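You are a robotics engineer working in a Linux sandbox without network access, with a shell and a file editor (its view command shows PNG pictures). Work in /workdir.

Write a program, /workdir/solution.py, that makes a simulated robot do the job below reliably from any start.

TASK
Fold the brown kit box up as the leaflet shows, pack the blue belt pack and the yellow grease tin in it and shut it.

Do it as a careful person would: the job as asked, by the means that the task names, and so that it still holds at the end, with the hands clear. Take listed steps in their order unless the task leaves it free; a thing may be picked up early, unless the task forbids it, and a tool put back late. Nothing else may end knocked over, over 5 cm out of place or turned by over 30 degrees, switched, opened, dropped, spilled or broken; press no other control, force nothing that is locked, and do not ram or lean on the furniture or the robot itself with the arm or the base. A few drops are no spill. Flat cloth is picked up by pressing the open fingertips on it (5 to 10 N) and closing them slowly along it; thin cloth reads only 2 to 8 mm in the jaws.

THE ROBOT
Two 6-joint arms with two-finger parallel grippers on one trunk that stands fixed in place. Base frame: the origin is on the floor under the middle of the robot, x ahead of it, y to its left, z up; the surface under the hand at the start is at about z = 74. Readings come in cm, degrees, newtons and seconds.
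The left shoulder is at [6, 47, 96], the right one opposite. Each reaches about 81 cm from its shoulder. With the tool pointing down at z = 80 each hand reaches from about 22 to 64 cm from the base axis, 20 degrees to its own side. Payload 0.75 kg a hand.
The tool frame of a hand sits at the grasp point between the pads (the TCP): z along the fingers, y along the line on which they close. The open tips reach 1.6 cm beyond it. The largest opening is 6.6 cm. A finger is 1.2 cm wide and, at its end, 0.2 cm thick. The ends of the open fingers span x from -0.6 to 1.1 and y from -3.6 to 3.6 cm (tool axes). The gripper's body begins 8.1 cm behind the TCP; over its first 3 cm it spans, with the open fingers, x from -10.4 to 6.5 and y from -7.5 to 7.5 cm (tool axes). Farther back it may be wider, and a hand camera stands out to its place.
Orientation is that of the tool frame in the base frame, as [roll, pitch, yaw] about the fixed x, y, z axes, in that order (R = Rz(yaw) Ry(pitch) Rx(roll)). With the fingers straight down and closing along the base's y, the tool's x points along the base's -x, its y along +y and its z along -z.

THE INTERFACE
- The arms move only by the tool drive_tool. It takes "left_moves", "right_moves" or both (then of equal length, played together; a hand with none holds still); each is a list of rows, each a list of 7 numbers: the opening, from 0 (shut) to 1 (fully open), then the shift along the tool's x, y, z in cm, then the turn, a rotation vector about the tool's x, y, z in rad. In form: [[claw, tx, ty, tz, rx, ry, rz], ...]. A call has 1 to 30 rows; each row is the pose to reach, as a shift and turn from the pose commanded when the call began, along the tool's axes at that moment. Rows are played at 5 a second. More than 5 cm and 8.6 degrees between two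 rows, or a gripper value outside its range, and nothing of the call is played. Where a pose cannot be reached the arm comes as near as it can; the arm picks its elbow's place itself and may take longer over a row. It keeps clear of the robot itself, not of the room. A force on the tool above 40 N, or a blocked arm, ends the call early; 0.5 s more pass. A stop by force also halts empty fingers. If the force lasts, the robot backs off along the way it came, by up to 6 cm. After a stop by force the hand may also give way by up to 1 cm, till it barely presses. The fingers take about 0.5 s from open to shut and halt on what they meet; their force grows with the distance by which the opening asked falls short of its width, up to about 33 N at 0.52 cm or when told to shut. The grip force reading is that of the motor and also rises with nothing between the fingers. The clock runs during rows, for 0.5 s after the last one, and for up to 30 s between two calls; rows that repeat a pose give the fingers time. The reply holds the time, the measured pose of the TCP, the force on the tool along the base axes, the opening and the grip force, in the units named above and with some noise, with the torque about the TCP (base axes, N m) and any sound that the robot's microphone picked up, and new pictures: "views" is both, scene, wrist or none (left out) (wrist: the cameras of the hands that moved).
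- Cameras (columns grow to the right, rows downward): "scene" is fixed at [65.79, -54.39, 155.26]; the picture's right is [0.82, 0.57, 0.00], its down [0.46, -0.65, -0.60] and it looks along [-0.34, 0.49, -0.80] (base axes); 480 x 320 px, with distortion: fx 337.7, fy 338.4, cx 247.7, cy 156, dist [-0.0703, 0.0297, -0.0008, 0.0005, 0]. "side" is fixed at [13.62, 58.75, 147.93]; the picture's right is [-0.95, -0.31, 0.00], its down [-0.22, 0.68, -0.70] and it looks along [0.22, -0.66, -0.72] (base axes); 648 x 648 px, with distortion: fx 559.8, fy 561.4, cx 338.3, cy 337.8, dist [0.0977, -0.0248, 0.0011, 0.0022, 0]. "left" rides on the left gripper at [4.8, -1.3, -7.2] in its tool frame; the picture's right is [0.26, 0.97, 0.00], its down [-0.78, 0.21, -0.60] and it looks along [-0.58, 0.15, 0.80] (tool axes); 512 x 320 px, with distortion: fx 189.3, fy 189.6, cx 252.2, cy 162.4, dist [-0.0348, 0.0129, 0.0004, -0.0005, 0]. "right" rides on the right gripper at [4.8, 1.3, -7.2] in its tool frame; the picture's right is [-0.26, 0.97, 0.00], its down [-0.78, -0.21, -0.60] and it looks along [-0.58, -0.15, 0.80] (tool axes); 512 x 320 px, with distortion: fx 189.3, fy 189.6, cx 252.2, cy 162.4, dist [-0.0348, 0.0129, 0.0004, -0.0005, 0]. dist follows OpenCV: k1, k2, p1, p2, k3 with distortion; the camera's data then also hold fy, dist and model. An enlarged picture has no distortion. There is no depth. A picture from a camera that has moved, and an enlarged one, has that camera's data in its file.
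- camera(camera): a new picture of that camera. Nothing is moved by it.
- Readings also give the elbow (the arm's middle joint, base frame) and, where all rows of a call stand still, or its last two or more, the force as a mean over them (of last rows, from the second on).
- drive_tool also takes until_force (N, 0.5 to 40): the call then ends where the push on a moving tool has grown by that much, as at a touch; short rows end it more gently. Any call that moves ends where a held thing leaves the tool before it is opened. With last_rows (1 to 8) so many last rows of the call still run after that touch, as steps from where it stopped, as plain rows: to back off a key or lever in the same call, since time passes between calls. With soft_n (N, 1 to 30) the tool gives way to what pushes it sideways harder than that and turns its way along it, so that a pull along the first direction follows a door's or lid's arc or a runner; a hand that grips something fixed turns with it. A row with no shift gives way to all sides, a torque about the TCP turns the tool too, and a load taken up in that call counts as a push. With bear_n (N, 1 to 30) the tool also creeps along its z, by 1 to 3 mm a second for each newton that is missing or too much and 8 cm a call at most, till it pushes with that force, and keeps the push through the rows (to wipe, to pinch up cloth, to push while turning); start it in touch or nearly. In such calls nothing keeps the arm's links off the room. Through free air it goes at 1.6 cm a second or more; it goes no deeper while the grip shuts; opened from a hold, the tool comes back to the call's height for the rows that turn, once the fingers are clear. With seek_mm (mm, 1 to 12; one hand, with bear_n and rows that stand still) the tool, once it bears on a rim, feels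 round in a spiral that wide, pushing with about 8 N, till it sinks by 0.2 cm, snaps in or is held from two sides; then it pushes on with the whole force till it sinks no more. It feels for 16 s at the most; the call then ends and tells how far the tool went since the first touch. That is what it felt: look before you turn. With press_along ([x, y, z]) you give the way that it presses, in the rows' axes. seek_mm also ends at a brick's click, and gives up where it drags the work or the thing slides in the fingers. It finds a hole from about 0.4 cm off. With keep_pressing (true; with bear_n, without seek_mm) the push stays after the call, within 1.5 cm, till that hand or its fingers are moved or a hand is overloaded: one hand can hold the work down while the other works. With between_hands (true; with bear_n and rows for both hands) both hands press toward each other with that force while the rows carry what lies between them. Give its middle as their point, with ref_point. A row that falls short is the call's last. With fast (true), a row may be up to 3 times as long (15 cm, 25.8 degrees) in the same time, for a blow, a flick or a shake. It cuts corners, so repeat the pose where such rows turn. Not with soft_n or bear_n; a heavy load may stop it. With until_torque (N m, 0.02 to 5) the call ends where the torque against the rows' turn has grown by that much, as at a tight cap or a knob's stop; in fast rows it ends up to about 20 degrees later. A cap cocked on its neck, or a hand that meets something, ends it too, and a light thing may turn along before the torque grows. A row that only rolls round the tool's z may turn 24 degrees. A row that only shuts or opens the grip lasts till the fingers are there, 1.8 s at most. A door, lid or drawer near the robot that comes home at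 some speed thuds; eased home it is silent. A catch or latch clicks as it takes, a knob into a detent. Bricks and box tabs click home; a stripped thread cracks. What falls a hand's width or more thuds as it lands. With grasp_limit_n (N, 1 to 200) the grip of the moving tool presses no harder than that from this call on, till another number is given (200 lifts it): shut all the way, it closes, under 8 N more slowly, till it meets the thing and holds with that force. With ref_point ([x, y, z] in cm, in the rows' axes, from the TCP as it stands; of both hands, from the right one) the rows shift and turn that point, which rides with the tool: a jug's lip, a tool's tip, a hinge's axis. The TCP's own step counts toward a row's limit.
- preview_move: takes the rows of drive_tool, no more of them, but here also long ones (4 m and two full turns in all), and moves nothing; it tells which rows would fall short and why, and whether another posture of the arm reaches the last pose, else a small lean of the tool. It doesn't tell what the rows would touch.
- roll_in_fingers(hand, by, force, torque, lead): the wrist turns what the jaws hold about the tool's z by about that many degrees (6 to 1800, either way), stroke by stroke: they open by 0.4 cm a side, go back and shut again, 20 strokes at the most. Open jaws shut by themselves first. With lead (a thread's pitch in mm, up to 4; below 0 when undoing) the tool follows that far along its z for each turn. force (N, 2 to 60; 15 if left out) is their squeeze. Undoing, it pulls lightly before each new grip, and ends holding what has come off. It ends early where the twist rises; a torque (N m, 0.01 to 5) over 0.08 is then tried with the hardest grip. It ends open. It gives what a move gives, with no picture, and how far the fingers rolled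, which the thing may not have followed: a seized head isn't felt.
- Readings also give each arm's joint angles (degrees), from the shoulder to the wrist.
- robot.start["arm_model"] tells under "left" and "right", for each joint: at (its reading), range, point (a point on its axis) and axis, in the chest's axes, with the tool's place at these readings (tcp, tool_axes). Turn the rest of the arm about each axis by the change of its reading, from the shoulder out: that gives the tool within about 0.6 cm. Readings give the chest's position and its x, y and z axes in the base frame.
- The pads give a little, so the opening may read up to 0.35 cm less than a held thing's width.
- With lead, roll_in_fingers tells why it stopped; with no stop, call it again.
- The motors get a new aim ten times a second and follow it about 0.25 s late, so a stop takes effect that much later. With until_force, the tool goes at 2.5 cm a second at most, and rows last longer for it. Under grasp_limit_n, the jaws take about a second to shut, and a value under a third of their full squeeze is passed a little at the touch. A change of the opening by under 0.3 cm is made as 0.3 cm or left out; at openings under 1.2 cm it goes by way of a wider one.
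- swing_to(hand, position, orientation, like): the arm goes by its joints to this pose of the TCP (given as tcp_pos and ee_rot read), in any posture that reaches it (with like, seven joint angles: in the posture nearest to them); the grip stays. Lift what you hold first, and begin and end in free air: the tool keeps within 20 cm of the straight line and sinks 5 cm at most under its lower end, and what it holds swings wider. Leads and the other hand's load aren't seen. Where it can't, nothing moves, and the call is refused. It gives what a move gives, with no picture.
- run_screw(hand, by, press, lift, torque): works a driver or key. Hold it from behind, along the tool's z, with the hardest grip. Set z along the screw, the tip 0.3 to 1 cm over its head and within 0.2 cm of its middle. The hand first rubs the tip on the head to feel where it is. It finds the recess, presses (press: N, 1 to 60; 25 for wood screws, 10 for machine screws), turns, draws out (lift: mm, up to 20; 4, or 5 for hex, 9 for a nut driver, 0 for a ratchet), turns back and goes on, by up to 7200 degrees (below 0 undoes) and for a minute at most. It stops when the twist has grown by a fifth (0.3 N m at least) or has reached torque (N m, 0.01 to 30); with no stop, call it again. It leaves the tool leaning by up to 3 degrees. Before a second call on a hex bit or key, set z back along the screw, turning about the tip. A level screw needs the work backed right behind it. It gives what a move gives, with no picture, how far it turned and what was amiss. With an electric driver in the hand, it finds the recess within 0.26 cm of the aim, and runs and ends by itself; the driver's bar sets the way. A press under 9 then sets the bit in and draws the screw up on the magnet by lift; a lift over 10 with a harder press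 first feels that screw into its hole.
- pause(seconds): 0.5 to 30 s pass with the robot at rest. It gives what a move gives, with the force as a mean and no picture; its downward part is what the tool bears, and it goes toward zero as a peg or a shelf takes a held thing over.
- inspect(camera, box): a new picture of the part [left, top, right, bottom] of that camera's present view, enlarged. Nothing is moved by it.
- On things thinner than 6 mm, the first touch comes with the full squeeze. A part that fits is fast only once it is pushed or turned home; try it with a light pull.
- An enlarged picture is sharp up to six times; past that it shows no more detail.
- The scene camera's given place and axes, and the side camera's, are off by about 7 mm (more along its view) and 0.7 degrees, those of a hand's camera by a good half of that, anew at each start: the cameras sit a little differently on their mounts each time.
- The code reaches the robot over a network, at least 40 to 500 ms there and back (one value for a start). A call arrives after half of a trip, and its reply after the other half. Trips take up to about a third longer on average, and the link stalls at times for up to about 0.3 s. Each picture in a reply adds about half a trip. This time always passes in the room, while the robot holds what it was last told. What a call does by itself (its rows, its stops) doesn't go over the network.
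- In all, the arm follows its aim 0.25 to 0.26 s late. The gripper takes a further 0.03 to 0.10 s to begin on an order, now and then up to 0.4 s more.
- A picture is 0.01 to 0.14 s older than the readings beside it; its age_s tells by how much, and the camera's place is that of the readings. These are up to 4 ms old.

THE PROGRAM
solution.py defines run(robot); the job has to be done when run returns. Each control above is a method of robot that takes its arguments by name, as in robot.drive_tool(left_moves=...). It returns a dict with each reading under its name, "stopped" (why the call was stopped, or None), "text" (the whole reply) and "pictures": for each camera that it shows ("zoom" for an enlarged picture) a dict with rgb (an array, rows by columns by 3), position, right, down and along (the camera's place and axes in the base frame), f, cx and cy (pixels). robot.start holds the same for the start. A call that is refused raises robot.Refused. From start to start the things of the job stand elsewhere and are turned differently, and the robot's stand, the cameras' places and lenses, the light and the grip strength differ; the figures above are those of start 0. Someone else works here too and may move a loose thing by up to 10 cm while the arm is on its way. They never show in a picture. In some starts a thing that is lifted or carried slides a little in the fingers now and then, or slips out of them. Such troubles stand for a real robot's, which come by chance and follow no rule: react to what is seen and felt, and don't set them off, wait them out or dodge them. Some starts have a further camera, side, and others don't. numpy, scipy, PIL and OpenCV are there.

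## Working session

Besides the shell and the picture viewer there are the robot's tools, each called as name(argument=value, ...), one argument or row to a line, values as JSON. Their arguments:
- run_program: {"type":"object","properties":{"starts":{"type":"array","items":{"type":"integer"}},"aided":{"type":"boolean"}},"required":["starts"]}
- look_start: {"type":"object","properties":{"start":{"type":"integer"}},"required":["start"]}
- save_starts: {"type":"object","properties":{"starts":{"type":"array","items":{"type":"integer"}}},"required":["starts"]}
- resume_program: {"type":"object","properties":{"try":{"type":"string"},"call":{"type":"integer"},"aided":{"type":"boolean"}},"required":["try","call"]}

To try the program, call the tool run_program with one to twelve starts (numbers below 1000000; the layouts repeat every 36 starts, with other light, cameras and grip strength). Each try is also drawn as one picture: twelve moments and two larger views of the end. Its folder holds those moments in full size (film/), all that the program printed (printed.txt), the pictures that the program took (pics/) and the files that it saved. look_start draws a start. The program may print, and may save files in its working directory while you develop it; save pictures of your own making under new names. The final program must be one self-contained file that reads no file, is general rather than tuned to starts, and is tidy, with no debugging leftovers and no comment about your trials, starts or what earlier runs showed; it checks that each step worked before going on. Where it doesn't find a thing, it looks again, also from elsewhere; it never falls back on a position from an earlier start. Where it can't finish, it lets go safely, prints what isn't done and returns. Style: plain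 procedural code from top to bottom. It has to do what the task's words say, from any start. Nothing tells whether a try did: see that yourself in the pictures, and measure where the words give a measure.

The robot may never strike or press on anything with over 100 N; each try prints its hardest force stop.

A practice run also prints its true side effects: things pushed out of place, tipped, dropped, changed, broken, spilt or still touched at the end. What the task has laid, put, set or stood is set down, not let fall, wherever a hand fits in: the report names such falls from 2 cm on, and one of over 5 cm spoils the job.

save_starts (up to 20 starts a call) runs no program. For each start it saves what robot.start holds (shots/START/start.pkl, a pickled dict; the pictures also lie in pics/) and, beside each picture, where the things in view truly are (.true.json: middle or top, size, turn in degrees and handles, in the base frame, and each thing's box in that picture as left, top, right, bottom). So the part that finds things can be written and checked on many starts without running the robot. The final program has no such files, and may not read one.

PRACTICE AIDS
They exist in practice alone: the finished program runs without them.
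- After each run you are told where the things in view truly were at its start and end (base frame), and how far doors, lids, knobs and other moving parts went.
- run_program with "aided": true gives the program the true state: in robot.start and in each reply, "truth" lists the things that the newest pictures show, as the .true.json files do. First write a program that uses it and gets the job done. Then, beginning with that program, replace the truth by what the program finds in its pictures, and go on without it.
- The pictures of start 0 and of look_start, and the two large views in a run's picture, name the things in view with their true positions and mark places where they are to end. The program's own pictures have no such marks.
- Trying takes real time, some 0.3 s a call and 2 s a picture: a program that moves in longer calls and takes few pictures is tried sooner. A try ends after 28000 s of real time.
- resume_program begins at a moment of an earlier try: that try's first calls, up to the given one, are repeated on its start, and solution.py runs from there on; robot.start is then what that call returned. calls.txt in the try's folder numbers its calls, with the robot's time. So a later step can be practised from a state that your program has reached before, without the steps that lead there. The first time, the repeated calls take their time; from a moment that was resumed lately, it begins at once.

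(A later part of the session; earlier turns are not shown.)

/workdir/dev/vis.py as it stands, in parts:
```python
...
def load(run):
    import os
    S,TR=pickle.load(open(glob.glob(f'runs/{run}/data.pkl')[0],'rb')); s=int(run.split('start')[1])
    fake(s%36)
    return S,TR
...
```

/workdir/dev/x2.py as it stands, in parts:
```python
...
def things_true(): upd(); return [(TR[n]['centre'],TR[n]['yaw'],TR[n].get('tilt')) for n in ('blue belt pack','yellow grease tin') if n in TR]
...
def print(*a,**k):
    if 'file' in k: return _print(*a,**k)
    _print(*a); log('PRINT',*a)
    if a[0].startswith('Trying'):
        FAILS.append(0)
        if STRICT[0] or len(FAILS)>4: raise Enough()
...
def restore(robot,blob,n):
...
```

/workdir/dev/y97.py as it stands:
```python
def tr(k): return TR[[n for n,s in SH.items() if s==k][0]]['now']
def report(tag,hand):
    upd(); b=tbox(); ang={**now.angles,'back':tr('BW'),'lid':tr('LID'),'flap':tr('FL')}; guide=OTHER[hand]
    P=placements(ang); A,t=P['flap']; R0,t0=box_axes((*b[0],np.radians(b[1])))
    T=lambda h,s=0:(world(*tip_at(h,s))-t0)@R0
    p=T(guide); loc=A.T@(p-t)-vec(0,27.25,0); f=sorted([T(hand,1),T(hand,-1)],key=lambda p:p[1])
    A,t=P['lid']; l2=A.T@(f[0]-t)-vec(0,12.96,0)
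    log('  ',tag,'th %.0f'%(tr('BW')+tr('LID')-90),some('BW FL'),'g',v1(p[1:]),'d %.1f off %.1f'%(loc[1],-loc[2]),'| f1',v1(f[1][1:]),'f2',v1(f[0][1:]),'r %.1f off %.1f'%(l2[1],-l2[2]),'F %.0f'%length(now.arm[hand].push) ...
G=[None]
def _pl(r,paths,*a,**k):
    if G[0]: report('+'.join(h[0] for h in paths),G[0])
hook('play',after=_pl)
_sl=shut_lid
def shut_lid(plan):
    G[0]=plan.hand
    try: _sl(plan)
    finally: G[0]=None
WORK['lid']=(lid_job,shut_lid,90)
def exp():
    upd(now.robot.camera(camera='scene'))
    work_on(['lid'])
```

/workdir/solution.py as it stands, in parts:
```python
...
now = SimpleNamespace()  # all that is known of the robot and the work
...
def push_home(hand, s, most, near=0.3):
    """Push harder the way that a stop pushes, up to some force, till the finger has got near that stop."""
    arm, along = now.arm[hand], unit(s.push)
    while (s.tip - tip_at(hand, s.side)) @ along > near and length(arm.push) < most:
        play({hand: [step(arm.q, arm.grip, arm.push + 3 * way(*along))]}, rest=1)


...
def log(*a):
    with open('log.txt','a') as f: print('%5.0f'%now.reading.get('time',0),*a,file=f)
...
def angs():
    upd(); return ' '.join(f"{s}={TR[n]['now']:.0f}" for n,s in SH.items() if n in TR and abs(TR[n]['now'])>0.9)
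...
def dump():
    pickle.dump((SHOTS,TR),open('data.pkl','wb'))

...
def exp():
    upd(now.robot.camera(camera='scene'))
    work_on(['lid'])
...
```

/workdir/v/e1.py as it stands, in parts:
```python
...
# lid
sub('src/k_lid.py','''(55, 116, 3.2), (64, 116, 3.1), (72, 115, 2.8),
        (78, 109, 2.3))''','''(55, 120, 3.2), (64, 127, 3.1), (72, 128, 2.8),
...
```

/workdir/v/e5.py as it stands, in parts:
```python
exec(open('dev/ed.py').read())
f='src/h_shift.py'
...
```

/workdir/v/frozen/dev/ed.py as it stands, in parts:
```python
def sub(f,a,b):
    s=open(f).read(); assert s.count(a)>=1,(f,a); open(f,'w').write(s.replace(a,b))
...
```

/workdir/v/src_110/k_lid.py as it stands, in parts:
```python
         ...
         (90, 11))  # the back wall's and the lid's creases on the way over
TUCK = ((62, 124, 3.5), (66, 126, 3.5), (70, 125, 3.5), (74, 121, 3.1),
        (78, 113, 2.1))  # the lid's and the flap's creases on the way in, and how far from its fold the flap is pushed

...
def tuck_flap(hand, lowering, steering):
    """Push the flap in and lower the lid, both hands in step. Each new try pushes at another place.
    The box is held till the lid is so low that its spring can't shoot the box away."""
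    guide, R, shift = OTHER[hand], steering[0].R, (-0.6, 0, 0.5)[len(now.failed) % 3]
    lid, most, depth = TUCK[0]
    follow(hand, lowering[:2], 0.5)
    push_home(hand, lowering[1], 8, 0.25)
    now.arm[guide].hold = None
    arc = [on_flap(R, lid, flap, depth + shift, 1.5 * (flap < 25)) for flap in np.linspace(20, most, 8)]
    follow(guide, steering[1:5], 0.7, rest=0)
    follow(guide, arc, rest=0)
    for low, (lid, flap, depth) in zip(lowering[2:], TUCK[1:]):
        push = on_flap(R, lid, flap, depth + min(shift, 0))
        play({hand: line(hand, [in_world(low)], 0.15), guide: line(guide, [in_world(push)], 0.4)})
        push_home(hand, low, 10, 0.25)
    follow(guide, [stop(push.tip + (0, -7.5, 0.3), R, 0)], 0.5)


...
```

View /workdir/v/a.png

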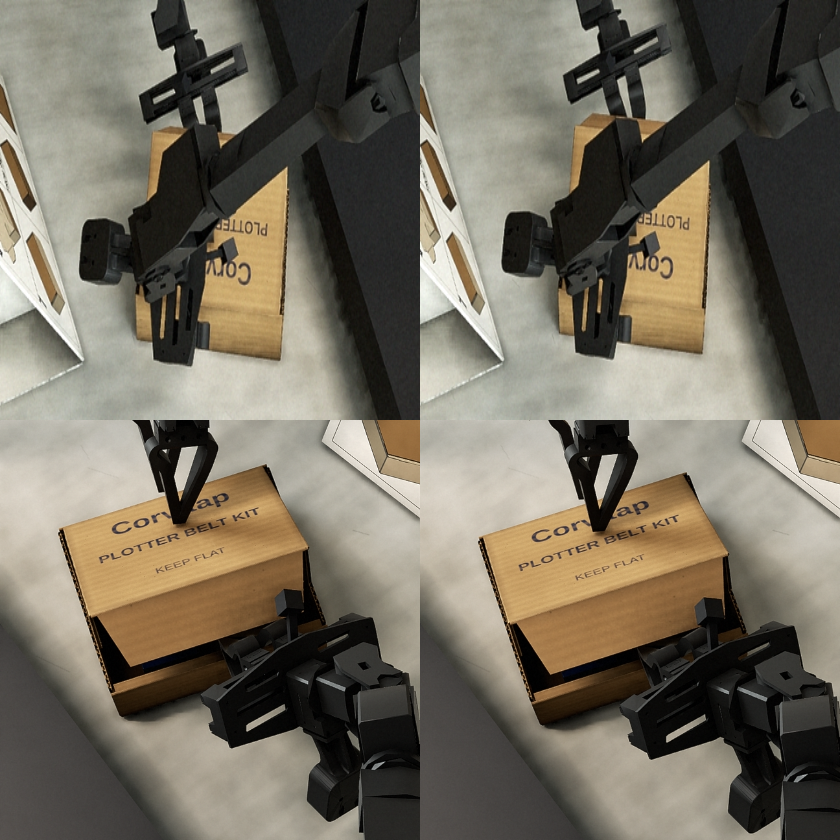

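```bash
cd /workdir && cat > rs2.py <<'P'
#!/usr/bin/env python3
# rs2.py extra.py[,extra2.py] run:time ... : one solution.py for several resumes (picked by the robot's time and pose)
import sys,glob,base64,pickle,subprocess,re
T=lambda f:float(re.findall(r'([\d.]+)\.pkl',f)[0])
S=[]
for a in sys.argv[2:]:
    run,t=a.split(':'); t=float(t)
    f=min(glob.glob(f'runs/{run}/ck_*.pkl'),key=lambda f:abs(T(f)-t))
    L=[l.split() for l in open(f'runs/{run}/calls.txt') if l[:1].isdigit()]
    n=int(re.findall(r'ck_(\d+)_',f)[0])
    st=pickle.load(open(f,'rb'))
    for arm in st['arm'].values(): arm.camera.cam={**arm.camera.cam,'rgb':arm.camera.cam['rgb'][...,:0]}; arm.camera.cam.pop('truth',None)
    S.append((T(f),base64.b64encode(pickle.dumps(st)),n))
    print(run,'call',n,[l for l in L if int(l[0])==n],f)
open('v/resume.py','w').write('''
def run(robot):
    _,st,n=min(%r,key=lambda s:abs(s[0]-robot.start['time']))
    restore(robot,st,n)
    try: exp()
    except Enough: pass
    except Exception: log(traceback.format_exc())
    finally: log('END',angs(),things_true()); dump()
'''%S)
subprocess.run(['./mk.sh','dev/x2.py','v/resume.py']+sys.argv[1].split(','))
P
chmod +x rs2.py
python3 - <<'P'
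exec(open('dev/ed.py').read())
f='src/k_lid.py'
sub(f,"""TUCK = ((62, 124, 3.5), (66, 126, 3.5), (70, 125, 3.5), (74, 121, 3.1),
        (78, 113, 2.1))""","""TUCK = ((62, 124, 2.7), (66, 126, 2.7), (70, 125, 2.7), (74, 121, 2.7),
        (78, 113, 2.0))""")
sub(f,"    push_home(hand, lowering[1], 8, 0.25)\n","")
sub(f,"(-0.6, 0, 0.5)[len(now.failed) % 3]","(0.5, 0, -0.6)[len(now.failed) % 3]")
P
grep -n "PLAN lid" runs/106_start*/log.txt; grep -n "def push_home" -A16 src/*.py
```

```text
runs/106_start38/log.txt:53:  938 PLAN lid l 1.1 (0,28.7) (-0.2,-0.3) 0 hold (0,-6.9) (-0.4,0.7)
runs/106_start38/log.txt:56: 1054 PLAN lid l 0.8 (0,19) (-0,-0.7) 0 hold (0,-6.9) (-0.4,0.7)
runs/106_start49/log.txt:51:  904 PLAN lid l 2.2 (0,28.7) (-0.2,-0.3) 0 hold (0,-6.9) (-0.4,0.7)
runs/106_start49/log.txt:54: 1026 PLAN lid l 0.8 (0,19) (-0,-0.7) 0 hold (0,-6.9) (-0.4,0.7)
runs/106_start49/log.txt:56: 1096 PLAN lid l 1.3 (0,19) (-0,-0.7) 0 hold (0,-6.9) (-0.4,0.7)
runs/106_start49/log.txt:68: 1294 PLAN lid l 1.4 (0,28.7) (-0.2,-0.3) 0 hold (0,-6.9) (-0.2,0.7)
runs/106_start49/log.txt:71: 1402 PLAN lid l 1.9 (0,19) (-0.4,-0.7) 0 hold (0,-6.9) (-0.4,0.7)
runs/106_start72/log.txt:64: 1106 PLAN lid r 0.9 (0,28.7) (-0,-0.3) 0 hold (0,-6.9) (0.2,0.7)
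runs/106_start72/log.txt:67: 1223 PLAN lid r 0.9 (0,19) (-0,-0.7) 0 hold (0,-6.9) (0.2,0.7)
runs/106_start94/log.txt:63: 1182 PLAN lid l 3.2 (0,28.7) (-0.2,-0.3) 0 hold (0,-6.9) (-0.4,0.7)
runs/106_start94/log.txt:66: 1301 PLAN lid l 0.8 (0,19) (-0,-0.7) 0 hold (0,-6.9) (-0.4,0.7)
src/i_fold.py:104:def push_home(hand, s, most, near=0.3):
src/i_fold.py-105-    """Push harder the way that a stop pushes, up to some force, till the finger has got near that stop."""
src/i_fold.py-106-    arm, along = now.arm[hand], unit(s.push)
src/i_fold.py-107-    while (s.tip - tip_at(hand, s.side)) @ along > near and length(arm.push) < most:
src/i_fold.py-108-        play({hand: [step(arm.q, arm.grip, arm.push + 3 * way(*along))]}, rest=1)
src/i_fold.py-109-
src/i_fold.py-110-
src/i_fold.py-111-def raise_panel(plan):
src/i_fold.py-112-    """Lift a panel, crease it, and see how it stands."""
src/i_fold.py-113-    hand, name = plan.hand, plan.job.name
src/i_fold.py-114-    _, force, resting = FOLDS[kind(name)]
src/i_fold.py-115-    if prise(plan, 56):
src/i_fold.py-116-        follow(hand, plan.stops[5:-2], 0.7)
src/i_fold.py-117-        push_home(hand, plan.stops[-3], force)
src/i_fold.py-118-        follow(hand, plan.stops[-2:], rest=0)
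src/i_fold.py-119-        now.angles.update({name: resting, **ears_of(name, -38)})
src/i_fold.py-120-    look_at_box(name)
```

```bash
cd /workdir && ./rs2.py dev/y97.py 106_start38:938 106_start49:904 106_start72:1106 106_start94:1182; cat dev/x2.py | head -70
```

```text
106_start38 call 377 [['377', '938.4', 's', 'camera']] runs/106_start38/ck_377_938.pkl
106_start49 call 349 [['349', '904.5', 's', 'camera']] runs/106_start49/ck_349_904.pkl
106_start72 call 442 [['442', '1106.4', 's', 'camera']] runs/106_start72/ck_442_1106.pkl
106_start94 call 469 [['469', '1182.3', 's', 'camera']] runs/106_start94/ck_469_1182.pkl

import traceback
sh=lambda n:n if isinstance(n,str) or n is None else n[0][0]+''.join('+-'[k<0] for k in n[1:])
def things_true(): upd(); return [(TR[n]['centre'],TR[n]['yaw'],TR[n].get('tilt')) for n in ('blue belt pack','yellow grease tin') if n in TR]
def both():
    upd(); o=[]
    for n,k in SH.items():
        t,m=TR.get(n,{}).get('now',0),now.angles[KEY[n]]
        if (abs(t-LASTA.get(k,(0,0))[0])>2.5 or abs(m-LASTA.get(k,(0,0))[1])>4): o.append('%s=%.0f/%.0f'%(k,t,m)); LASTA[k]=(t,m)
    return ' '.join(o)
LASTA={}
def boxerr():
    b=tbox()
    if not b: return ''
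    e=deg(now.box)-vec(*b[0],b[1]); e[2]=(e[2]+180)%360-180
    return '(%.0f,%.0f,%.0f) e(%.1f,%.1f,%.1f)'%(*deg(now.box),*e)
STRICT=[False]; FAILS=[]
class Enough(Exception): pass
def _act(r,plan):
    n=plan.job.name; ok=n not in still_open(['front'] if n=='top' else [n])
    log('DONE' if ok else 'FAILED',sh(n),both(),boxerr())
    if not ok:
        snap(); FAILS.append(n)
        if STRICT[0] or len(FAILS)>4: raise Enough()
for _n in ('raise_panel','turn_ear','lift_front','lock_front','shut_lid','pack'): hook(_n,after=_act)
WORK={k:(a,globals()[b.__name__],c) for k,(a,b,c) in WORK.items()}
def _hold(plan):
    s=plan.stops[0]; log('PLAN',sh(plan.job.name),plan.hand[0],'%.1f'%plan.cost,v1(s.tip[:2]),v1(s.R[:2,2]),s.side,'hold',v1(plan.helps[0][0].tip[:2]),v1(plan.helps[0][0].R[:2,2]))
hook('take_hold',before=_hold,after=lambda r,p: r or log('HOLD FAILED'))
v1=lambda v:'('+','.join(('%.1f'%x).replace('.0','').replace('-0,','0,') for x in v)+')'
LF=[None,None]
hook('fit_outline',after=lambda r,*a: LF.__setitem__(0,r))
hook('guess_shape',after=lambda r,sht,n,e: LF.__setitem__(1,[*r[0].values(),r[1]]))
def _rb(r,shot,names,m):
    if not r: log('  read_box failed',shot.n,shot.hand,sh(names),'share %.2f'%LF[0].share,LF[0].count,names and np.array(LF[1]))
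hook('read_box',after=_rb)
hook('slide_box',before=lambda g: log('SLIDE to',v1(deg(g))))
hook('drag',after=lambda r,g: r and log('  drag',boxerr())); hook('tow',after=lambda r,g: r and log('  tow',boxerr()))
hook('prise_once',after=lambda r,*a: log('  prise %.0f'%r))
hook('hoist_lid',after=lambda r,*a: log('  lift',angs(),'|',mine()))
hook('carry',after=lambda r,p: log('CARRY',p.job.name,p.hand[0],'%.1f'%p.cost,r,deg(p.job.thing.pose),things_true()))
hook('look_at_thing',after=lambda r,t,h: log('  seen',h[0],things_true()[t.name[0]=='g'] if len(things_true())>1 else '',t.name,deg(t.pose),deg(pose_in_box(t.pose))))
hook('survey',after=lambda r: log('leaflet',now.leaflet.foot,'edge',now.table.inward[:,0],now.table.corner,[deg(t.pose) for t in now.things]))
_print=print
def print(*a,**k):
    if 'file' in k: return _print(*a,**k)
    _print(*a); log('PRINT',*a)
    if a[0].startswith('Trying'):
        FAILS.append(0)
        if STRICT[0] or len(FAILS)>4: raise Enough()
_run=run
def run(robot):
    try: _run(robot)
    except Enough: pass
    except Exception: log(traceback.format_exc()); raise
    finally: log('END',angs(),things_true()); dump()
import copy,base64
def _ck(*a):
    st={k:v for k,v in vars(now).items() if k not in ('robot','reading','failed')}
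    pickle.dump(st,open('ck_%d_%.0f.pkl'%(CALLS[0],now.reading['time']),'wb'))
CALLS=[0]
hook('look_at_box',after=_ck); hook('survey',after=_ck); hook('look_at_thing',after=_ck)
def snap(tag=''):
    for c in ('scene','side'):
        cam=now.robot.start['pictures'].get(c) if 'pictures' in now.robot.start else None
        cam=cam or SNAPCAM.get(c)
        if not cam: continue
        eye,axes=given_pose(cam); u=project(cam,(world(0,SNAPY[0],5)-eye)@axes); r=cam['f']*19/length(world(0,0,0)-eye)
        H,W=(320,480) if c=='scene' else (648,648)
        b=[int(max(0,u[0]-r)),int(max(0,u[1]-r)),int(min(W,u[0]+r)),int(min(H,u[1]+r))]
```

resume_program(
  try="106_start38",
  call=377,
  aided=true,
)

```text
start 38: the program ran to its end; ended at 1054 s after 46 calls; force stops 0; side effects: none; picture: runs/111_start38/film.png
truly, at the start (base frame, cm): brown kit box middle [26.0, 0.8, 74.1], turned 20.0 degrees; blue belt pack middle [38.1, -39.3, 75.0], turned -76.0 degrees; brown kit box inside top [25.9, 1.0, 74.3], turned 20.0 degrees; yellow grease tin middle [33.4, -27.2, 75.0], turned 11.0 degrees; brown kit box right side middle [37.1, 4.7, 74.1], turned to -0.0 degrees (shut 90.0, open 0.0); brown kit box right front ear middle [40.5, -4.9, 74.1], turned to -0.0 degrees (shut 90.0, open 0.0); brown kit box front wall middle [29.4, -8.9, 74.1], turned to -0.0 degrees (shut 90.0, open 0.0); brown kit box right back ear middle [33.7, 14.4, 74.1], turned to 0.0 degrees (shut 90.0, open 0.0); brown kit box wall top middle [30.4, -11.8, 74.1], turned to -0.0 degrees (shut 90.0, open 0.0); brown kit box back wall middle [22.5, 10.5, 74.1], turned to -0.0 degrees (shut 90.0, open 0.0); brown kit box inner wall middle [31.4, -14.5, 74.1], turned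 to -0.0 degrees (shut 90.0, open 0.0); brown kit box left side middle [14.8, -3.2, 74.1], turned to -0.0 degrees (shut 90.0, open 0.0); brown kit box left front ear middle [18.3, -12.8, 74.1], turned to -0.0 degrees (shut 90.0, open 0.0); brown kit box right lid wing middle [29.2, 23.7, 74.1], turned to 0.0 degrees (shut 90.0, open 0.0); leaflet middle [64.7, -1.2, 87.3], turned -78.0 degrees; brown kit box lid middle [19.2, 19.8, 74.1], turned to -0.0 degrees (shut 90.0, open 0.0)
truly, at the end (base frame, cm): brown kit box middle [32.7, 11.1, 74.1], turned -18.0 degrees; blue belt pack middle [29.1, 12.1, 75.3], turned 71.0 degrees; brown kit box inside top [32.7, 11.2, 74.3], turned -18.0 degrees; yellow grease tin middle [36.0, 10.1, 75.3], turned -6.0 degrees; brown kit box wall top middle [30.4, 4.1, 79.5], turned to 88.1 degrees (shut 90.0, open 0.0); brown kit box lid flap middle [30.6, 4.9, 77.0], turned to 86.6 degrees (shut 90.0, open 0.0); brown kit box front wall middle [30.3, 3.8, 76.8], turned to 89.5 degrees (shut 90.0, open 0.0); brown kit box inner wall middle [30.5, 4.5, 76.9], turned to 91.1 degrees (shut 90.0, open 0.0); brown kit box lid middle [32.9, 11.8, 79.3], turned to 93.2 degrees (shut 90.0, open 0.0); brown kit box left lid wing middle [24.5, 14.2, 77.3], turned to 88.0 degrees (shut 90.0, open 0.0); brown kit box left side middle [24.0, 13.9, 76.8], turned to 89.5 degrees (shut 90.0, open 0.0); brown kit box left back ear middle [29.0, 20.0, 76.8], turned to 89.5 degrees (shut 90.0, open 0.0); brown kit box right lid wing middle [41.1, 8.8, 77.3], turned to 89.2 degrees (shut 90.0, open 0.0); brown kit box right side middle [41.4, 8.2, 76.8], turned to 89.7 degrees (shut 90.0, open 0.0); brown kit box back wall middle [35.1, 18.5, 76.8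], turned to 87.7 degrees (shut 90.0, open 0.0); brown kit box right back ear middle [40.9, 16.1, 76.8], turned to 89.5 degrees (shut 90.0, open 0.0)
truly, parts that move: brown kit box right side turns from 90 (shut) to 0 (open) degrees: -0 at the start, -0 to 89.7 on the way, 89.7 at the end; brown kit box right front ear turns from 90 (shut) to 0 (open) degrees: -0 at the start, -0 to -0 on the way, -0 at the end; brown kit box front wall turns from 90 (shut) to 0 (open) degrees: -0 at the start, -0 to 90.5 on the way, 89.5 at the end; brown kit box right back ear turns from 90 (shut) to 0 (open) degrees: 0 at the start, 0 to 90.7 on the way, 89.5 at the end; brown kit box wall top turns from 90 (shut) to 0 (open) degrees: -0 at the start, -0 to 88.1 on the way, 88.1 at the end; brown kit box back wall turns from 90 (shut) to 0 (open) degrees: -0 at the start, -0 to 90.5 on the way, 87.7 at the end; brown kit box inner wall turns from 90 (shut) to 0 (open) degrees: -0 at the start, -0 to 93 on the way, 91.1 at the end; brown kit box left side turns from 90 (shut) to 0 (open) degrees: -0 at the start, -0 to 89.5 on the way, 89.5 at the end
```

resume_program(
  try="106_start49",
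  call=349,
  aided=true,
)

```text
start 49: the program ran to its end; ended at 1013 s after 36 calls; force stops 0; side effects: none; picture: runs/112_start49/film.png
truly, at the start (base frame, cm): brown kit box middle [34.2, 7.4, 74.1], turned 34.0 degrees; blue belt pack middle [26.3, -26.7, 75.0], turned -145.0 degrees; brown kit box inside top [34.1, 7.6, 74.3], turned 34.0 degrees; yellow grease tin middle [45.3, -15.8, 75.0], turned -74.0 degrees; brown kit box left front ear middle [30.2, -7.7, 74.1], turned to -0.0 degrees (shut 90.0, open 0.0); brown kit box inner wall middle [43.3, -6.0, 74.1], turned to -0.0 degrees (shut 90.0, open 0.0); brown kit box back wall middle [28.4, 16.0, 74.1], turned to -0.0 degrees (shut 90.0, open 0.0); brown kit box wall top middle [41.7, -3.6, 74.1], turned to -0.0 degrees (shut 90.0, open 0.0); brown kit box left back ear middle [18.7, 9.3, 74.1], turned to 0.0 degrees (shut 90.0, open 0.0); brown kit box left side middle [24.4, 0.8, 74.1], turned to 0.0 degrees (shut 90.0, open 0.0); brown kit box front wall middle [40.0, -1.1, 74.1], turned to -0.0 degrees (shut 90.0, open 0.0); brown kit box lid middle [22.9, 24.1, 74.1], turned to -0.0 degrees (shut 90.0, open 0.0); brown kit box right back ear middle [38.2, 22.5, 74.1], turned to 0.0 degrees (shut 90.0, open 0.0); brown kit box right side middle [44.0, 14.1, 74.1], turned to -0.0 degrees (shut 90.0, open 0.0); brown kit box left lid wing middle [13.8, 18.3, 74.1], turned to 0.0 degrees (shut 90.0, open 0.0); brown kit box right lid wing middle [31.6, 30.4, 74.1], turned to 0.0 degrees (shut 90.0, open 0.0)
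truly, at the end (base frame, cm): brown kit box middle [32.6, -3.1, 74.1], turned -19.0 degrees; blue belt pack middle [29.5, -2.4, 75.3], turned -108.0 degrees; yellow grease tin middle [35.5, -4.1, 75.3], turned -91.0 degrees; brown kit box wall top middle [30.2, -10.1, 79.5], turned to 88.5 degrees (shut 90.0, open 0.0); brown kit box left lid wing middle [24.5, 0.1, 77.3], turned to 88.1 degrees (shut 90.0, open 0.0); brown kit box left side middle [24.0, -0.1, 76.8], turned to 90.0 degrees (shut 90.0, open 0.0); brown kit box lid flap middle [30.5, -9.3, 77.0], turned to 86.4 degrees (shut 90.0, open 0.0); brown kit box inner wall middle [30.3, -9.7, 76.9], turned to 90.7 degrees (shut 90.0, open 0.0); brown kit box front wall middle [30.1, -10.4, 76.8], turned to 89.5 degrees (shut 90.0, open 0.0); brown kit box lid middle [32.8, -2.4, 79.3], turned to 93.4 degrees (shut 90.0, open 0.0); brown kit box left back ear middle [29.1, 5.9, 76.8], turned to 89.5 degrees (shut 90.0, open 0.0); brown kit box back wall middle [35.1, 4.2, 76.8], turned to 87.7 degrees (shut 90.0, open 0.0); brown kit box right lid wing middle [41.0, -5.6, 77.3], turned to 89.0 degrees (shut 90.0, open 0.0); brown kit box right side middle [41.3, -6.1, 76.8], turned to 89.5 degrees (shut 90.0, open 0.0); brown kit box right back ear middle [40.9, 1.8, 76.8], turned to 89.5 degrees (shut 90.0, open 0.0)
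truly, parts that move: brown kit box left front ear turns from 90 (shut) to 0 (open) degrees: -0 at the start, -59.7 to 172 on the way, 89.6 at the end; brown kit box inner wall turns from 90 (shut) to 0 (open) degrees: -0 at the start, -0 to 128 on the way, 90.7 at the end; brown kit box back wall turns from 90 (shut) to 0 (open) degrees: -0 at the start, -1 to 90.5 on the way, 87.7 at the end; brown kit box wall top turns from 90 (shut) to 0 (open) degrees: -0 at the start, -0 to 90.4 on the way, 88.5 at the end; brown kit box left back ear turns from 90 (shut) to 0 (open) degrees: 0 at the start, -66.8 to 172 on the way, 89.5 at the end; brown kit box left side turns from 90 (shut) to 0 (open) degrees: 0 at the start, 0 to 157.4 on the way, 90 at the end; brown kit box front wall turns from 90 (shut) to 0 (open) degrees: -0 at the start, -0.1 to 90.6 on the way, 89.5 at the end; brown kit box lid turns from 90 (shut) to 0 (open) degrees: -0 at the start, -0.2 to 93.4 on the way, 93.4 at the end
```

resume_program(
  try="106_start72",
  call=442,
  aided=true,
)

```text
start 72: the program ran to its end; ended at 1215 s after 39 calls; force stops 0; side effects: none; picture: runs/113_start72/film.png
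truly, at the start (base frame, cm): brown kit box middle [44.4, 8.2, 74.1], turned 176.0 degrees; blue belt pack middle [38.4, -34.8, 75.0], turned -54.0 degrees; brown kit box inside top [44.4, 8.1, 74.3], turned 176.0 degrees; yellow grease tin middle [24.2, -13.7, 75.0], turned -62.0 degrees; brown kit box right side middle [32.6, 9.1, 74.1], turned to -0.0 degrees (shut 90.0, open 0.0); brown kit box right back ear middle [31.9, -1.2, 74.1], turned to 0.0 degrees (shut 90.0, open 0.0); brown kit box right front ear middle [33.4, 19.3, 74.1], turned to -0.0 degrees (shut 90.0, open 0.0); brown kit box back wall middle [43.7, -2.1, 74.1], turned to -0.0 degrees (shut 90.0, open 0.0); brown kit box front wall middle [45.1, 18.5, 74.1], turned to -0.0 degrees (shut 90.0, open 0.0); brown kit box wall top middle [45.3, 21.5, 74.1], turned to -0.0 degrees (shut 90.0, open 0.0); brown kit box lid flap middle [42.3, -21.2, 74.1], turned to 0.0 degrees (shut 90.0, open 0.0); brown kit box right lid wing middle [32.3, -11.4, 74.1], turned to 0.0 degrees (shut 90.0, open 0.0); brown kit box inner wall middle [45.6, 24.4, 74.1], turned to -0.0 degrees (shut 90.0, open 0.0); brown kit box lid middle [43.0, -11.8, 74.1], turned to 0.0 degrees (shut 90.0, open 0.0); brown kit box left side middle [56.2, 7.4, 74.1], turned to -0.0 degrees (shut 90.0, open 0.0); brown kit box left back ear middle [55.5, -2.8, 74.1], turned to 0.0 degrees (shut 90.0, open 0.0)
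truly, at the end (base frame, cm): brown kit box middle [37.5, -2.7, 74.1], turned -167.0 degrees; blue belt pack middle [34.0, -4.2, 75.3], turned 104.0 degrees; brown kit box inside top [37.5, -2.9, 74.3], turned -167.0 degrees; yellow grease tin middle [40.8, -2.7, 75.3], turned 121.0 degrees; brown kit box wall top middle [35.8, 4.5, 79.5], turned to 88.5 degrees (shut 90.0, open 0.0); brown kit box right front ear middle [29.7, 3.0, 76.8], turned to 89.6 degrees (shut 90.0, open 0.0); brown kit box lid flap middle [36.0, 3.7, 77.2], turned to 87.1 degrees (shut 90.0, open 0.0); brown kit box front wall middle [35.7, 4.8, 76.8], turned to 89.5 degrees (shut 90.0, open 0.0); brown kit box inner wall middle [35.9, 4.1, 76.9], turned to 90.7 degrees (shut 90.0, open 0.0); brown kit box right lid wing middle [29.0, -5.1, 77.4], turned to 88.0 degrees (shut 90.0, open 0.0); brown kit box right side middle [28.6, -4.8, 76.8], turned to 89.5 degrees (shut 90.0, open 0.0); brown kit box lid middle [37.7, -3.4, 79.4], turned to 92.7 degrees (shut 90.0, open 0.0); brown kit box right back ear middle [33.1, -11.3, 76.8], turned to 89.5 degrees (shut 90.0, open 0.0); brown kit box left lid wing middle [46.1, -1.1, 77.4], turned to 88.2 degrees (shut 90.0, open 0.0); brown kit box back wall middle [39.3, -10.3, 76.8], turned to 87.6 degrees (shut 90.0, open 0.0); brown kit box left side middle [46.4, -0.6, 76.8], turned to 90.1 degrees (shut 90.0, open 0.0)
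truly, parts that move: brown kit box right side turns from 90 (shut) to 0 (open) degrees: -0 at the start, -0 to 160.7 on the way, 89.5 at the end; brown kit box right back ear turns from 90 (shut) to 0 (open) degrees: 0 at the start, -76.7 to 172 on the way, 89.5 at the end; brown kit box right front ear turns from 90 (shut) to 0 (open) degrees: -0 at the start, -76.8 to 172 on the way, 89.6 at the end; brown kit box back wall turns from 90 (shut) to 0 (open) degrees: -0 at the start, -0.5 to 90.5 on the way, 87.6 at the end; brown kit box front wall turns from 90 (shut) to 0 (open) degrees: -0 at the start, -0.2 to 90.4 on the way, 89.5 at the end; brown kit box wall top turns from 90 (shut) to 0 (open) degrees: -0 at the start, -0.1 to 108.4 on the way, 88.5 at the end; brown kit box lid flap turns from 90 (shut) to 0 (open) degrees: 0 at the start, 0 to 134.2 on the way, 87.1 at the end; brown kit box right lid wing turns from 90 (shut) to 0 (open) degrees: 0 at the start, 0 to 168.9 on the way, 88 at the end
```

resume_program(
  try="106_start94",
  call=469,
  aided=true,
)

```text
start 94: the program ran to its end; ended at 1317 s after 45 calls; force stops 0; side effects: none; picture: runs/114_start94/film.png
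truly, at the start (base frame, cm): brown kit box middle [32.1, 0.4, 74.1], turned -10.0 degrees; blue belt pack middle [28.0, -29.4, 75.0], turned 70.0 degrees; brown kit box inside top [32.2, 0.6, 74.3], turned -10.0 degrees; yellow grease tin middle [52.3, -18.4, 75.0], turned 13.0 degrees; brown kit box back wall middle [34.0, 10.6, 74.1], turned to -0.0 degrees (shut 90.0, open 0.0); brown kit box right back ear middle [45.6, 8.4, 74.1], turned to 0.0 degrees (shut 90.0, open 0.0); brown kit box right side middle [43.8, -1.7, 74.1], turned to 0.0 degrees (shut 90.0, open 0.0); brown kit box left back ear middle [22.3, 12.6, 74.1], turned to 0.0 degrees (shut 90.0, open 0.0); brown kit box lid middle [35.7, 20.2, 74.1], turned to 0.0 degrees (shut 90.0, open 0.0); brown kit box left side middle [20.5, 2.5, 74.1], turned to 0.0 degrees (shut 90.0, open 0.0); brown kit box front wall middle [30.3, -9.8, 74.1], turned to -0.0 degrees (shut 90.0, open 0.0); brown kit box right lid wing middle [46.3, 18.6, 74.1], turned to 0.0 degrees (shut 90.0, open 0.0); brown kit box left lid wing middle [25.2, 22.4, 74.1], turned to 0.0 degrees (shut 90.0, open 0.0); brown kit box wall top middle [29.8, -12.7, 74.1], turned to -0.0 degrees (shut 90.0, open 0.0); brown kit box right front ear middle [41.9, -11.8, 74.1], turned to -0.0 degrees (shut 90.0, open 0.0); brown kit box left front ear middle [18.7, -7.6, 74.1], turned to -0.0 degrees (shut 90.0, open 0.0)
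truly, at the end (base frame, cm): brown kit box middle [36.4, 12.7, 74.1], turned -9.0 degrees; blue belt pack middle [32.7, 13.3, 75.3], turned 81.0 degrees; brown kit box inside top [36.4, 12.9, 74.3], turned -9.0 degrees; yellow grease tin middle [39.8, 12.7, 75.3], turned -2.0 degrees; brown kit box wall top middle [35.2, 5.5, 79.5], turned to 82.2 degrees (shut 90.0, open 0.0); brown kit box front wall middle [35.1, 5.2, 76.8], turned to 89.5 degrees (shut 90.0, open 0.0); brown kit box inner wall middle [35.3, 5.9, 76.9], turned to 97.0 degrees (shut 90.0, open 0.0); brown kit box lid flap middle [35.3, 6.3, 77.1], turned to 86.7 degrees (shut 90.0, open 0.0); brown kit box left lid wing middle [27.9, 14.6, 77.3], turned to 89.0 degrees (shut 90.0, open 0.0); brown kit box lid middle [36.5, 13.4, 79.4], turned to 93.1 degrees (shut 90.0, open 0.0); brown kit box left side middle [27.4, 14.2, 76.8], turned to 89.5 degrees (shut 90.0, open 0.0); brown kit box left back ear middle [31.5, 21.0, 76.8], turned to 89.5 degrees (shut 90.0, open 0.0); brown kit box right lid wing middle [45.1, 11.7, 77.3], turned to 88.6 degrees (shut 90.0, open 0.0); brown kit box right side middle [45.4, 11.2, 76.8], turned to 89.7 degrees (shut 90.0, open 0.0); brown kit box back wall middle [37.7, 20.4, 76.8], turned to 87.6 degrees (shut 90.0, open 0.0); brown kit box right back ear middle [43.8, 19.0, 76.8], turned to 89.5 degrees (shut 90.0, open 0.0)
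truly, parts that move: brown kit box back wall turns from 90 (shut) to 0 (open) degrees: -0 at the start, -1 to 90.5 on the way, 87.6 at the end; brown kit box right back ear turns from 90 (shut) to 0 (open) degrees: 0 at the start, -74.6 to 172 on the way, 89.5 at the end; brown kit box right side turns from 90 (shut) to 0 (open) degrees: 0 at the start, 0 to 160.1 on the way, 89.7 at the end; brown kit box left back ear turns from 90 (shut) to 0 (open) degrees: 0 at the start, -78.9 to 172 on the way, 89.5 at the end; brown kit box lid turns from 90 (shut) to 0 (open) degrees: 0 at the start, -0.4 to 93.1 on the way, 93.1 at the end; brown kit box left side turns from 90 (shut) to 0 (open) degrees: 0 at the start, 0 to 161.7 on the way, 89.5 at the end; brown kit box front wall turns from 90 (shut) to 0 (open) degrees: -0 at the start, -0 to 90.5 on the way, 89.5 at the end; brown kit box right lid wing turns from 90 (shut) to 0 (open) degrees: 0 at the start, 0 to 171.9 on the way, 88.6 at the end
```

```bash
cd /workdir; for r in 111_start38 112_start49 113_start72 114_start94; do echo == $r; grep -v "th -" runs/$r/log.txt | cut -c1-150 | grep -v " lift " | awk '/DONE|FAILED|PLAN|PRINT/{print;next} {print $2,$3,$4,$5,$6,$7,$8,$9,$10,$11,$12,$13,$14,$15,$16,$17,$18,$19,$20,$21,$22,$23,$24,$25,$26}' | head -22; done
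```

```text
== 111_start38
  938 PLAN lid l 1.1 (0,28.7) (-0.2,-0.3) 0 hold (0,-6.9) (-0.4,0.7)
l th 13 BW=90 FL=67 g (-6.7,5.8) d 8.5 off -15.5 | f1 (11.2,4.8) f2 (6.8,9.7) r 4.3 off 0.0 F 2 e (-0.5,0.3) 1.1
l th 57 BW=90 FL=67 g (-6.7,5.7) d 6.1 off -5.1 | f1 (8.3,4.5) f2 (3.1,8.6) r 5.5 off -0.0 F 2 e (-0.5,0.3) 1.1
r th 55 BW=90 FL=67 g (-11.6,15) d 5.7 off 4.9 | f1 (8.5,4.7) f2 (3.3,8.7) r 5.4 off 0.0 F 2 e (-0.5,-0.5) 1.1
r th 57 BW=88 FL=122 g (-5.1,9.5) d 3.7 off 0.8 | f1 (8.2,4.7) f2 (3,8.8) r 5.8 off -0.0 F 2 e (-0.5,-0.3) 1.1
l+r th 61 BW=86 FL=123 g (-5.2,8.8) d 3.6 off 0.8 | f1 (8.4,4.8) f2 (3,8.5) r 5.9 off 0.0 F 2 e (-0.5,-0.3) 1.1
l th 61 BW=86 FL=124 g (-5.2,8.8) d 3.4 off 0.8 | f1 (8.4,4.7) f2 (2.9,8.4) r 5.9 off 0.0 F 5 e (-0.5,-0.3) 1.1
l th 62 BW=87 FL=125 g (-5.1,8.7) d 3.4 off 0.7 | f1 (8.4,4.7) f2 (2.9,8.4) r 5.8 off 0.1 F 8 e (-0.4,-0.3) 1.1
l+r th 65 BW=86 FL=124 g (-5.3,7.8) d 3.5 off 0.8 | f1 (8.5,4.7) f2 (2.9,8.1) r 5.8 off 0.0 F 2 e (-0.4,-0.3) 1.1
l th 65 BW=86 FL=124 g (-5.3,7.8) d 3.5 off 0.8 | f1 (8.5,4.7) f2 (2.8,8.1) r 5.8 off 0.0 F 5 e (-0.4,-0.3) 1.1
l th 66 BW=86 FL=124 g (-5.3,7.8) d 3.4 off 0.8 | f1 (8.5,4.7) f2 (2.8,8) r 5.8 off 0.0 F 8 e (-0.4,-0.3) 1.1
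l th 66 BW=86 FL=125 g (-5.4,7.7) d 3.4 off 0.8 | f1 (8.4,4.7) f2 (2.8,8) r 5.8 off 0.1 F 11 e (-0.4,-0.3) 1.1
l+r th 70 BW=86 FL=121 g (-5.6,6.8) d 3.5 off 0.8 | f1 (8.5,4.6) f2 (2.7,7.6) r 5.8 off 0.0 F 2 e (-0.4,-0.3) 1.1
l th 70 BW=86 FL=121 g (-5.6,6.8) d 3.5 off 0.8 | f1 (8.5,4.6) f2 (2.7,7.7) r 5.8 off 0.1 F 6 e (-0.4,-0.3) 1.1
l th 70 BW=86 FL=121 g (-5.6,6.7) d 3.4 off 0.8 | f1 (8.5,4.6) f2 (2.7,7.6) r 5.8 off 0.1 F 8 e (-0.4,-0.3) 1.1
l th 70 BW=86 FL=121 g (-5.7,6.7) d 3.4 off 0.8 | f1 (8.5,4.6) f2 (2.6,7.6) r 5.8 off 0.1 F 12 e (-0.4,-0.3) 1.1
l+r th 74 BW=86 FL=112 g (-6.4,6.4) d 2.9 off 0.8 | f1 (8.4,4.6) f2 (2.4,7.3) r 5.9 off 0.1 F 2 e (-0.4,-0.2) 1.1
l th 74 BW=86 FL=112 g (-6.4,6.4) d 2.9 off 0.8 | f1 (8.4,4.6) f2 (2.4,7.3) r 5.9 off 0.1 F 6 e (-0.4,-0.2) 1.1
l th 74 BW=86 FL=112 g (-6.4,6.4) d 2.8 off 0.8 | f1 (8.5,4.7) f2 (2.4,7.3) r 5.9 off 0.1 F 8 e (-0.4,-0.2) 1.1
l th 75 BW=86 FL=113 g (-6.4,6.4) d 2.6 off 0.8 | f1 (8.3,4.6) f2 (2.3,7.2) r 6.0 off 0.1 F 11 e (-0.4,-0.2) 1.1
r th 75 BW=87 FL=94 g (-13.9,6.7) d 3.8 off 7.3 | f1 (8.2,4.6) f2 (2.2,7.2) r 6.0 off 0.1 F 11 e (-0.4,-0.2) 1.1
l th 91 BW=88 FL=87 g (-13.9,6.7) d -1.3 off 7.3 | f1 (8.4,4.2) f2 (2,5.6) r 5.8 off 0.1 F 4 e (-0.5,-0.3) 1.1
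== 112_start49
  904 PLAN lid l 2.2 (0,28.7) (-0.2,-0.3) 0 hold (0,-6.9) (-0.4,0.7)
l th 14 BW=90 FL=62 g (-6.6,5.8) d 7.2 off -15.8 | f1 (11,5.1) f2 (6.6,10) r 4.6 off -0.0 F 2 e (0.5,0.5) -0.7
l th 57 BW=90 FL=62 g (-6.6,5.8) d 5.6 off -5.6 | f1 (8.3,4.6) f2 (3.1,8.7) r 5.5 off 0.1 F 2 e (0.5,0.5) -0.7
r th 55 BW=90 FL=62 g (-11.6,15.2) d 6.1 off 4.5 | f1 (8.4,4.8) f2 (3.2,8.8) r 5.5 off 0.1 F 2 e (0.3,-0.3) -0.7
r th 58 BW=88 FL=120 g (-5.2,9.5) d 3.5 off 0.7 | f1 (7.9,4.9) f2 (2.7,8.9) r 6.2 off 0.1 F 2 e (0.2,-0.1) -0.7
l+r th 64 BW=85 FL=120 g (-5.3,8.5) d 3.2 off 0.7 | f1 (8.2,4.7) f2 (2.7,8.4) r 6.2 off 0.1 F 2 e (0.2,-0.1) -0.7
l th 65 BW=86 FL=122 g (-5.4,8.5) d 3.0 off 0.8 | f1 (8,4.6) f2 (2.6,8.3) r 6.2 off 0.1 F 5 e (0.3,-0) -0.7
l+r th 69 BW=86 FL=119 g (-5.8,7.5) d 2.9 off 0.8 | f1 (8.1,4.6) f2 (2.4,7.9) r 6.2 off 0.1 F 2 e (0.3,0.1) -0.7
l+r th 72 BW=86 FL=115 g (-6.1,6.5) d 3.1 off 0.8 | f1 (8.1,4.6) f2 (2.2,7.6) r 6.2 off 0.1 F 2 e (0.3,0.1) -0.7
l+r th 76 BW=86 FL=105 g (-6.8,6.2) d 2.6 off 0.8 | f1 (8.1,4.6) f2 (2,7.2) r 6.2 off 0.2 F 2 e (0.3,0.1) -0.7
r th 77 BW=86 FL=93 g (-14.2,6.8) d 3.3 off 7.7 | f1 (8.1,4.6) f2 (2,7.2) r 6.2 off 0.2 F 2 e (0.3,0.1) -0.7
l th 91 BW=88 FL=87 g (-14.3,6.8) d -1.3 off 7.7 | f1 (8.1,4.3) f2 (1.7,5.7) r 6.2 off 0.3 F 4 e (0.3,0.1) -0.7
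l th 91 BW=88 FL=86 g (-14.3,6.8) d -1.3 off 7.8 | f1 (19.8,16.5) f2 (13.4,17.9) r -5.8 off 12.2 F 0 e (0.3,0.1) -0.7
r th 91 BW=88 FL=86 g (-31.9,24.5) d -18.2 off 26.1 | f1 (19.9,16.5) f2 (13.5,18) r -5.8 off 12.2 F 0 e (0.3,0.1) -0.7
l th 91 BW=88 FL=86 g (-31.9,24.7) d -18.4 off 26.1 | f1 (39,24.7) f2 (32.8,24.7) r -25.3 off 18.6 F 0 e (0.3,0.1) -0.7
r th 91 BW=88 FL=86 g (-8.4,17) d -11.7 off 2.3 | f1 (39.1,24.6) f2 (32.8,24.6) r -25.3 off 18.5 F 0 e (0.3,0.1) -0.7
 1013 DONE lid LS=90/90 RS=90/90 LF=90/90 RF=90/90 LB=90/92 RB=90/97 FW=90/90 WT=88/90 IW=91/90 BW=88/88 LID=93/90 LW=88/100 RW=89/83 FL=86/90 (32,-3,
END LS=90 RS=90 LF=90 RF=90 LB=90 RB=90 FW=90 WT=88 IW=91 BW=88 LID=93 LW=88 RW=89 FL=86 [([29.5, -2.4, 75.3], -108.0, 0), ([35.5, -4.1, 75.3],  
== 113_start72
 1106 PLAN lid r 0.9 (0,28.7) (-0,-0.3) 0 hold (0,-6.9) (0.2,0.7)
r th 14 BW=90 FL=62 g (-7.4,6) d 8.0 off -15.9 | f1 (10.4,4.8) f2 (6,9.7) r 4.5 off -0.7 F 2 e (0.4,1.1) -1.6
r th 59 BW=90 FL=62 g (-7.4,6) d 5.9 off -4.5 | f1 (7.3,4.2) f2 (2.1,8.3) r 6.2 off -0.6 F 2 e (0.4,1.1) -1.6
l th 56 BW=90 FL=62 g (-12.5,15) d 6.6 off 5.0 | f1 (7.4,4.5) f2 (2.2,8.5) r 6.2 off -0.6 F 2 e (0.5,0.4) -1.6
l th 57 BW=88 FL=117 g (-5.8,9.5) d 3.8 off 1.1 | f1 (7.2,4.6) f2 (2,8.6) r 6.6 off -0.6 F 2 e (0.5,0.4) -1.6
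r+l th 60 BW=85 FL=117 g (-5.8,8.7) d 3.9 off 1.1 | f1 (7.5,4.6) f2 (2.1,8.3) r 6.6 off -0.6 F 2 e (0.4,0.4) -0.6
r th 60 BW=86 FL=119 g (-5.7,8.7) d 3.8 off 1.1 | f1 (7.4,4.7) f2 (2,8.4) r 6.7 off -0.6 F 5 e (0.3,0.4) -0.6
r th 61 BW=86 FL=119 g (-5.7,8.7) d 3.8 off 1.1 | f1 (7.4,4.7) f2 (2,8.4) r 6.7 off -0.6 F 8 e (0.3,0.4) -0.6
r th 61 BW=86 FL=119 g (-5.8,8.6) d 3.8 off 1.1 | f1 (7.4,4.7) f2 (2,8.4) r 6.7 off -0.6 F 12 e (0.3,0.4) -0.6
r+l th 66 BW=86 FL=116 g (-6.2,7.6) d 3.5 off 1.2 | f1 (7.4,4.5) f2 (1.7,7.8) r 6.8 off -0.5 F 2 e (0.5,0.5) -1.6
r+l th 72 BW=86 FL=113 g (-6.5,6.8) d 3.1 off 1.1 | f1 (7.4,4.3) f2 (1.5,7.3) r 6.8 off -0.4 F 2 e (0.5,0.5) -1.6
r+l th 78 BW=87 FL=98 g (-7.4,6.5) d 2.1 off 1.1 | f1 (7.3,4.1) f2 (1.2,6.7) r 6.9 off -0.3 F 2 e (0.5,0.8) -1.6
l th 78 BW=87 FL=93 g (-14.9,6.8) d 3.0 off 8.3 | f1 (7.2,4.1) f2 (1.1,6.7) r 6.9 off -0.4 F 2 e (0.5,0.8) -1.6
r th 90 BW=88 FL=88 g (-14.9,6.9) d -1.1 off 8.3 | f1 (7.3,4) f2 (0.8,5.4) r 7.0 off -0.2 F 4 e (0.5,0.8) -1.6
r th 90 BW=88 FL=87 g (-14.9,6.9) d -1.1 off 8.4 | f1 (19,16.4) f2 (12.5,17.8) r -4.7 off 12.2 F 0 e (0.5,0.8) -1.6
l th 90 BW=88 FL=87 g (-39.3,24.7) d -17.8 off 33.6 | f1 (19,16.4) f2 (12.6,17.8) r -4.8 off 12.2 F 0 e (0.5,0.8) -1.6
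r th 90 BW=88 FL=87 g (-39.4,24.8) d -17.9 off 33.7 | f1 (33.8,24.6) f2 (27.4,24.6) r -19.6 off 18.9 F 0 e (0.5,0.8) -1.6
l th 90 BW=88 FL=87 g (-10.5,16.7) d -11.1 off 4.5 | f1 (33.9,24.5) f2 (27.5,24.5) r -19.7 off 18.8 F 0 e (0.5,0.8) -1.6
 1215 DONE lid LS=90/90 RS=90/90 LF=90/90 RF=90/90 LB=90/90 RB=90/95 FW=90/90 WT=88/90 IW=91/90 BW=88/84 LID=93/94 LW=88/78 RW=88/88 FL=87/90 (38,-2,1
END LS=90 RS=90 LF=90 RF=90 LB=90 RB=90 FW=90 WT=88 IW=91 BW=88 LID=93 LW=88 RW=88 FL=87 [([34.0, -4.2, 75.3], 104.0, 0), ([40.8, -2.7, 75.3], 1 
== 114_start94
SLIDE to (36.6,12.7,350.7)                      
tow (37,13,351) e(0.3,0.1,-0.3)                      
 1208 PLAN lid l 1.6 (0,28.7) (-0.2,-0.3) 0 hold (0,-6.9) (-0.2,0.7)
l th 13 BW=90 FL=60 g (-6.8,6.2) d 6.7 off -16.1 | f1 (11.4,4.8) f2 (7,9.7) r 4.3 off 0.2 F 2 e (-0.4,0.1) 0.6
l th 58 BW=90 FL=60 g (-6.8,6.2) d 5.2 off -5.1 | f1 (8.4,4.4) f2 (3.2,8.4) r 5.3 off 0.0 F 2 e (-0.4,0.1) 0.6
r th 56 BW=90 FL=60 g (-11.7,15) d 5.9 off 4.6 | f1 (8.4,4.6) f2 (3.2,8.6) r 5.4 off 0.0 F 2 e (-0.4,-0.4) 0.6
r th 59 BW=89 FL=114 g (-5.3,9.7) d 3.2 off 0.2 | f1 (8,4.6) f2 (2.7,8.6) r 5.9 off -0.0 F 2 e (-0.4,-0) 0.6
l+r th 63 BW=86 FL=115 g (-5.3,8.9) d 3.0 off 0.3 | f1 (8.2,4.6) f2 (2.8,8.3) r 5.9 off 0.0 F 2 e (-0.4,-0) 0.6
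l+r th 67 BW=87 FL=114 g (-5.5,8) d 3.1 off 0.3 | f1 (8.3,4.6) f2 (2.6,7.9) r 5.9 off 0.0 F 2 e (-0.4,-0) 0.6
l th 67 BW=86 FL=114 g (-5.5,8) d 3.0 off 0.3 | f1 (8.3,4.6) f2 (2.6,7.9) r 5.9 off 0.0 F 5 e (-0.4,-0) 0.6
l+r th 71 BW=87 FL=112 g (-5.8,7.1) d 3.1 off 0.3 | f1 (8.3,4.6) f2 (2.4,7.6) r 6.0 off 0.0 F 2 e (-0.4,-0) 0.6
l+r th 76 BW=87 FL=100 g (-6.5,6.6) d 2.2 off 0.2 | f1 (8.2,4.4) f2 (2.2,7) r 6.0 off 0.0 F 2 e (-0.4,-0) 0.6
r th 77 BW=86 FL=93 g (-14,6.7) d 3.4 off 7.4 | f1 (8.2,4.4) f2 (2.2,7) r 6.0 off 0.0 F 2 e (-0.3,-0.1) 0.6
l th 91 BW=88 FL=87 g (-14,6.8) d -1.1 off 7.5 | f1 (8.3,4.1) f2 (1.9,5.6) r 6.0 off 0.0 F 4 e (-0.3,-0.1) 0.6
l th 91 BW=88 FL=87 g (-14,6.8) d -1.2 off 7.5 | f1 (20.1,16.5) f2 (13.6,17.9) r -5.9 off 12.3 F 0 e (-0.3,-0.1) 0.6
r th 91 BW=88 FL=87 g (-49,24.7) d -17.5 off 43.3 | f1 (20.1,16.6) f2 (13.7,18) r -5.9 off 12.3 F 0 e (-0.3,-0.1) 0.6
l th 91 BW=88 FL=87 g (-49.1,24.7) d -17.4 off 43.4 | f1 (25.3,24.7) f2 (18.8,24.7) r -11.1 off 19.0 F 0 e (-0.3,-0.1) 0.6
r th 91 BW=88 FL=87 g (-10.1,16.5) d -11.0 off 4.0 | f1 (25.3,24.6) f2 (18.8,24.6) r -11.2 off 18.9 F 0 e (-0.3,-0.1) 0.6
 1316 DONE lid LS=90/90 RS=90/90 LF=0/90 RF=90/90 LB=90/89 RB=90/91 FW=90/90 WT=82/90 IW=97/90 BW=88/87 LID=93/95 LW=89/100 RW=89/37 FL=87/90 (37,13,3
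END LS=90 RS=90 RF=90 LB=90 RB=90 FW=90 WT=82 IW=97 BW=88 LID=93 LW=89 RW=89 FL=87 [([32.7, 13.3, 75.3], 81.0, 0), ([39.8, 12.7, 75.3], -2.0, 0) 
```

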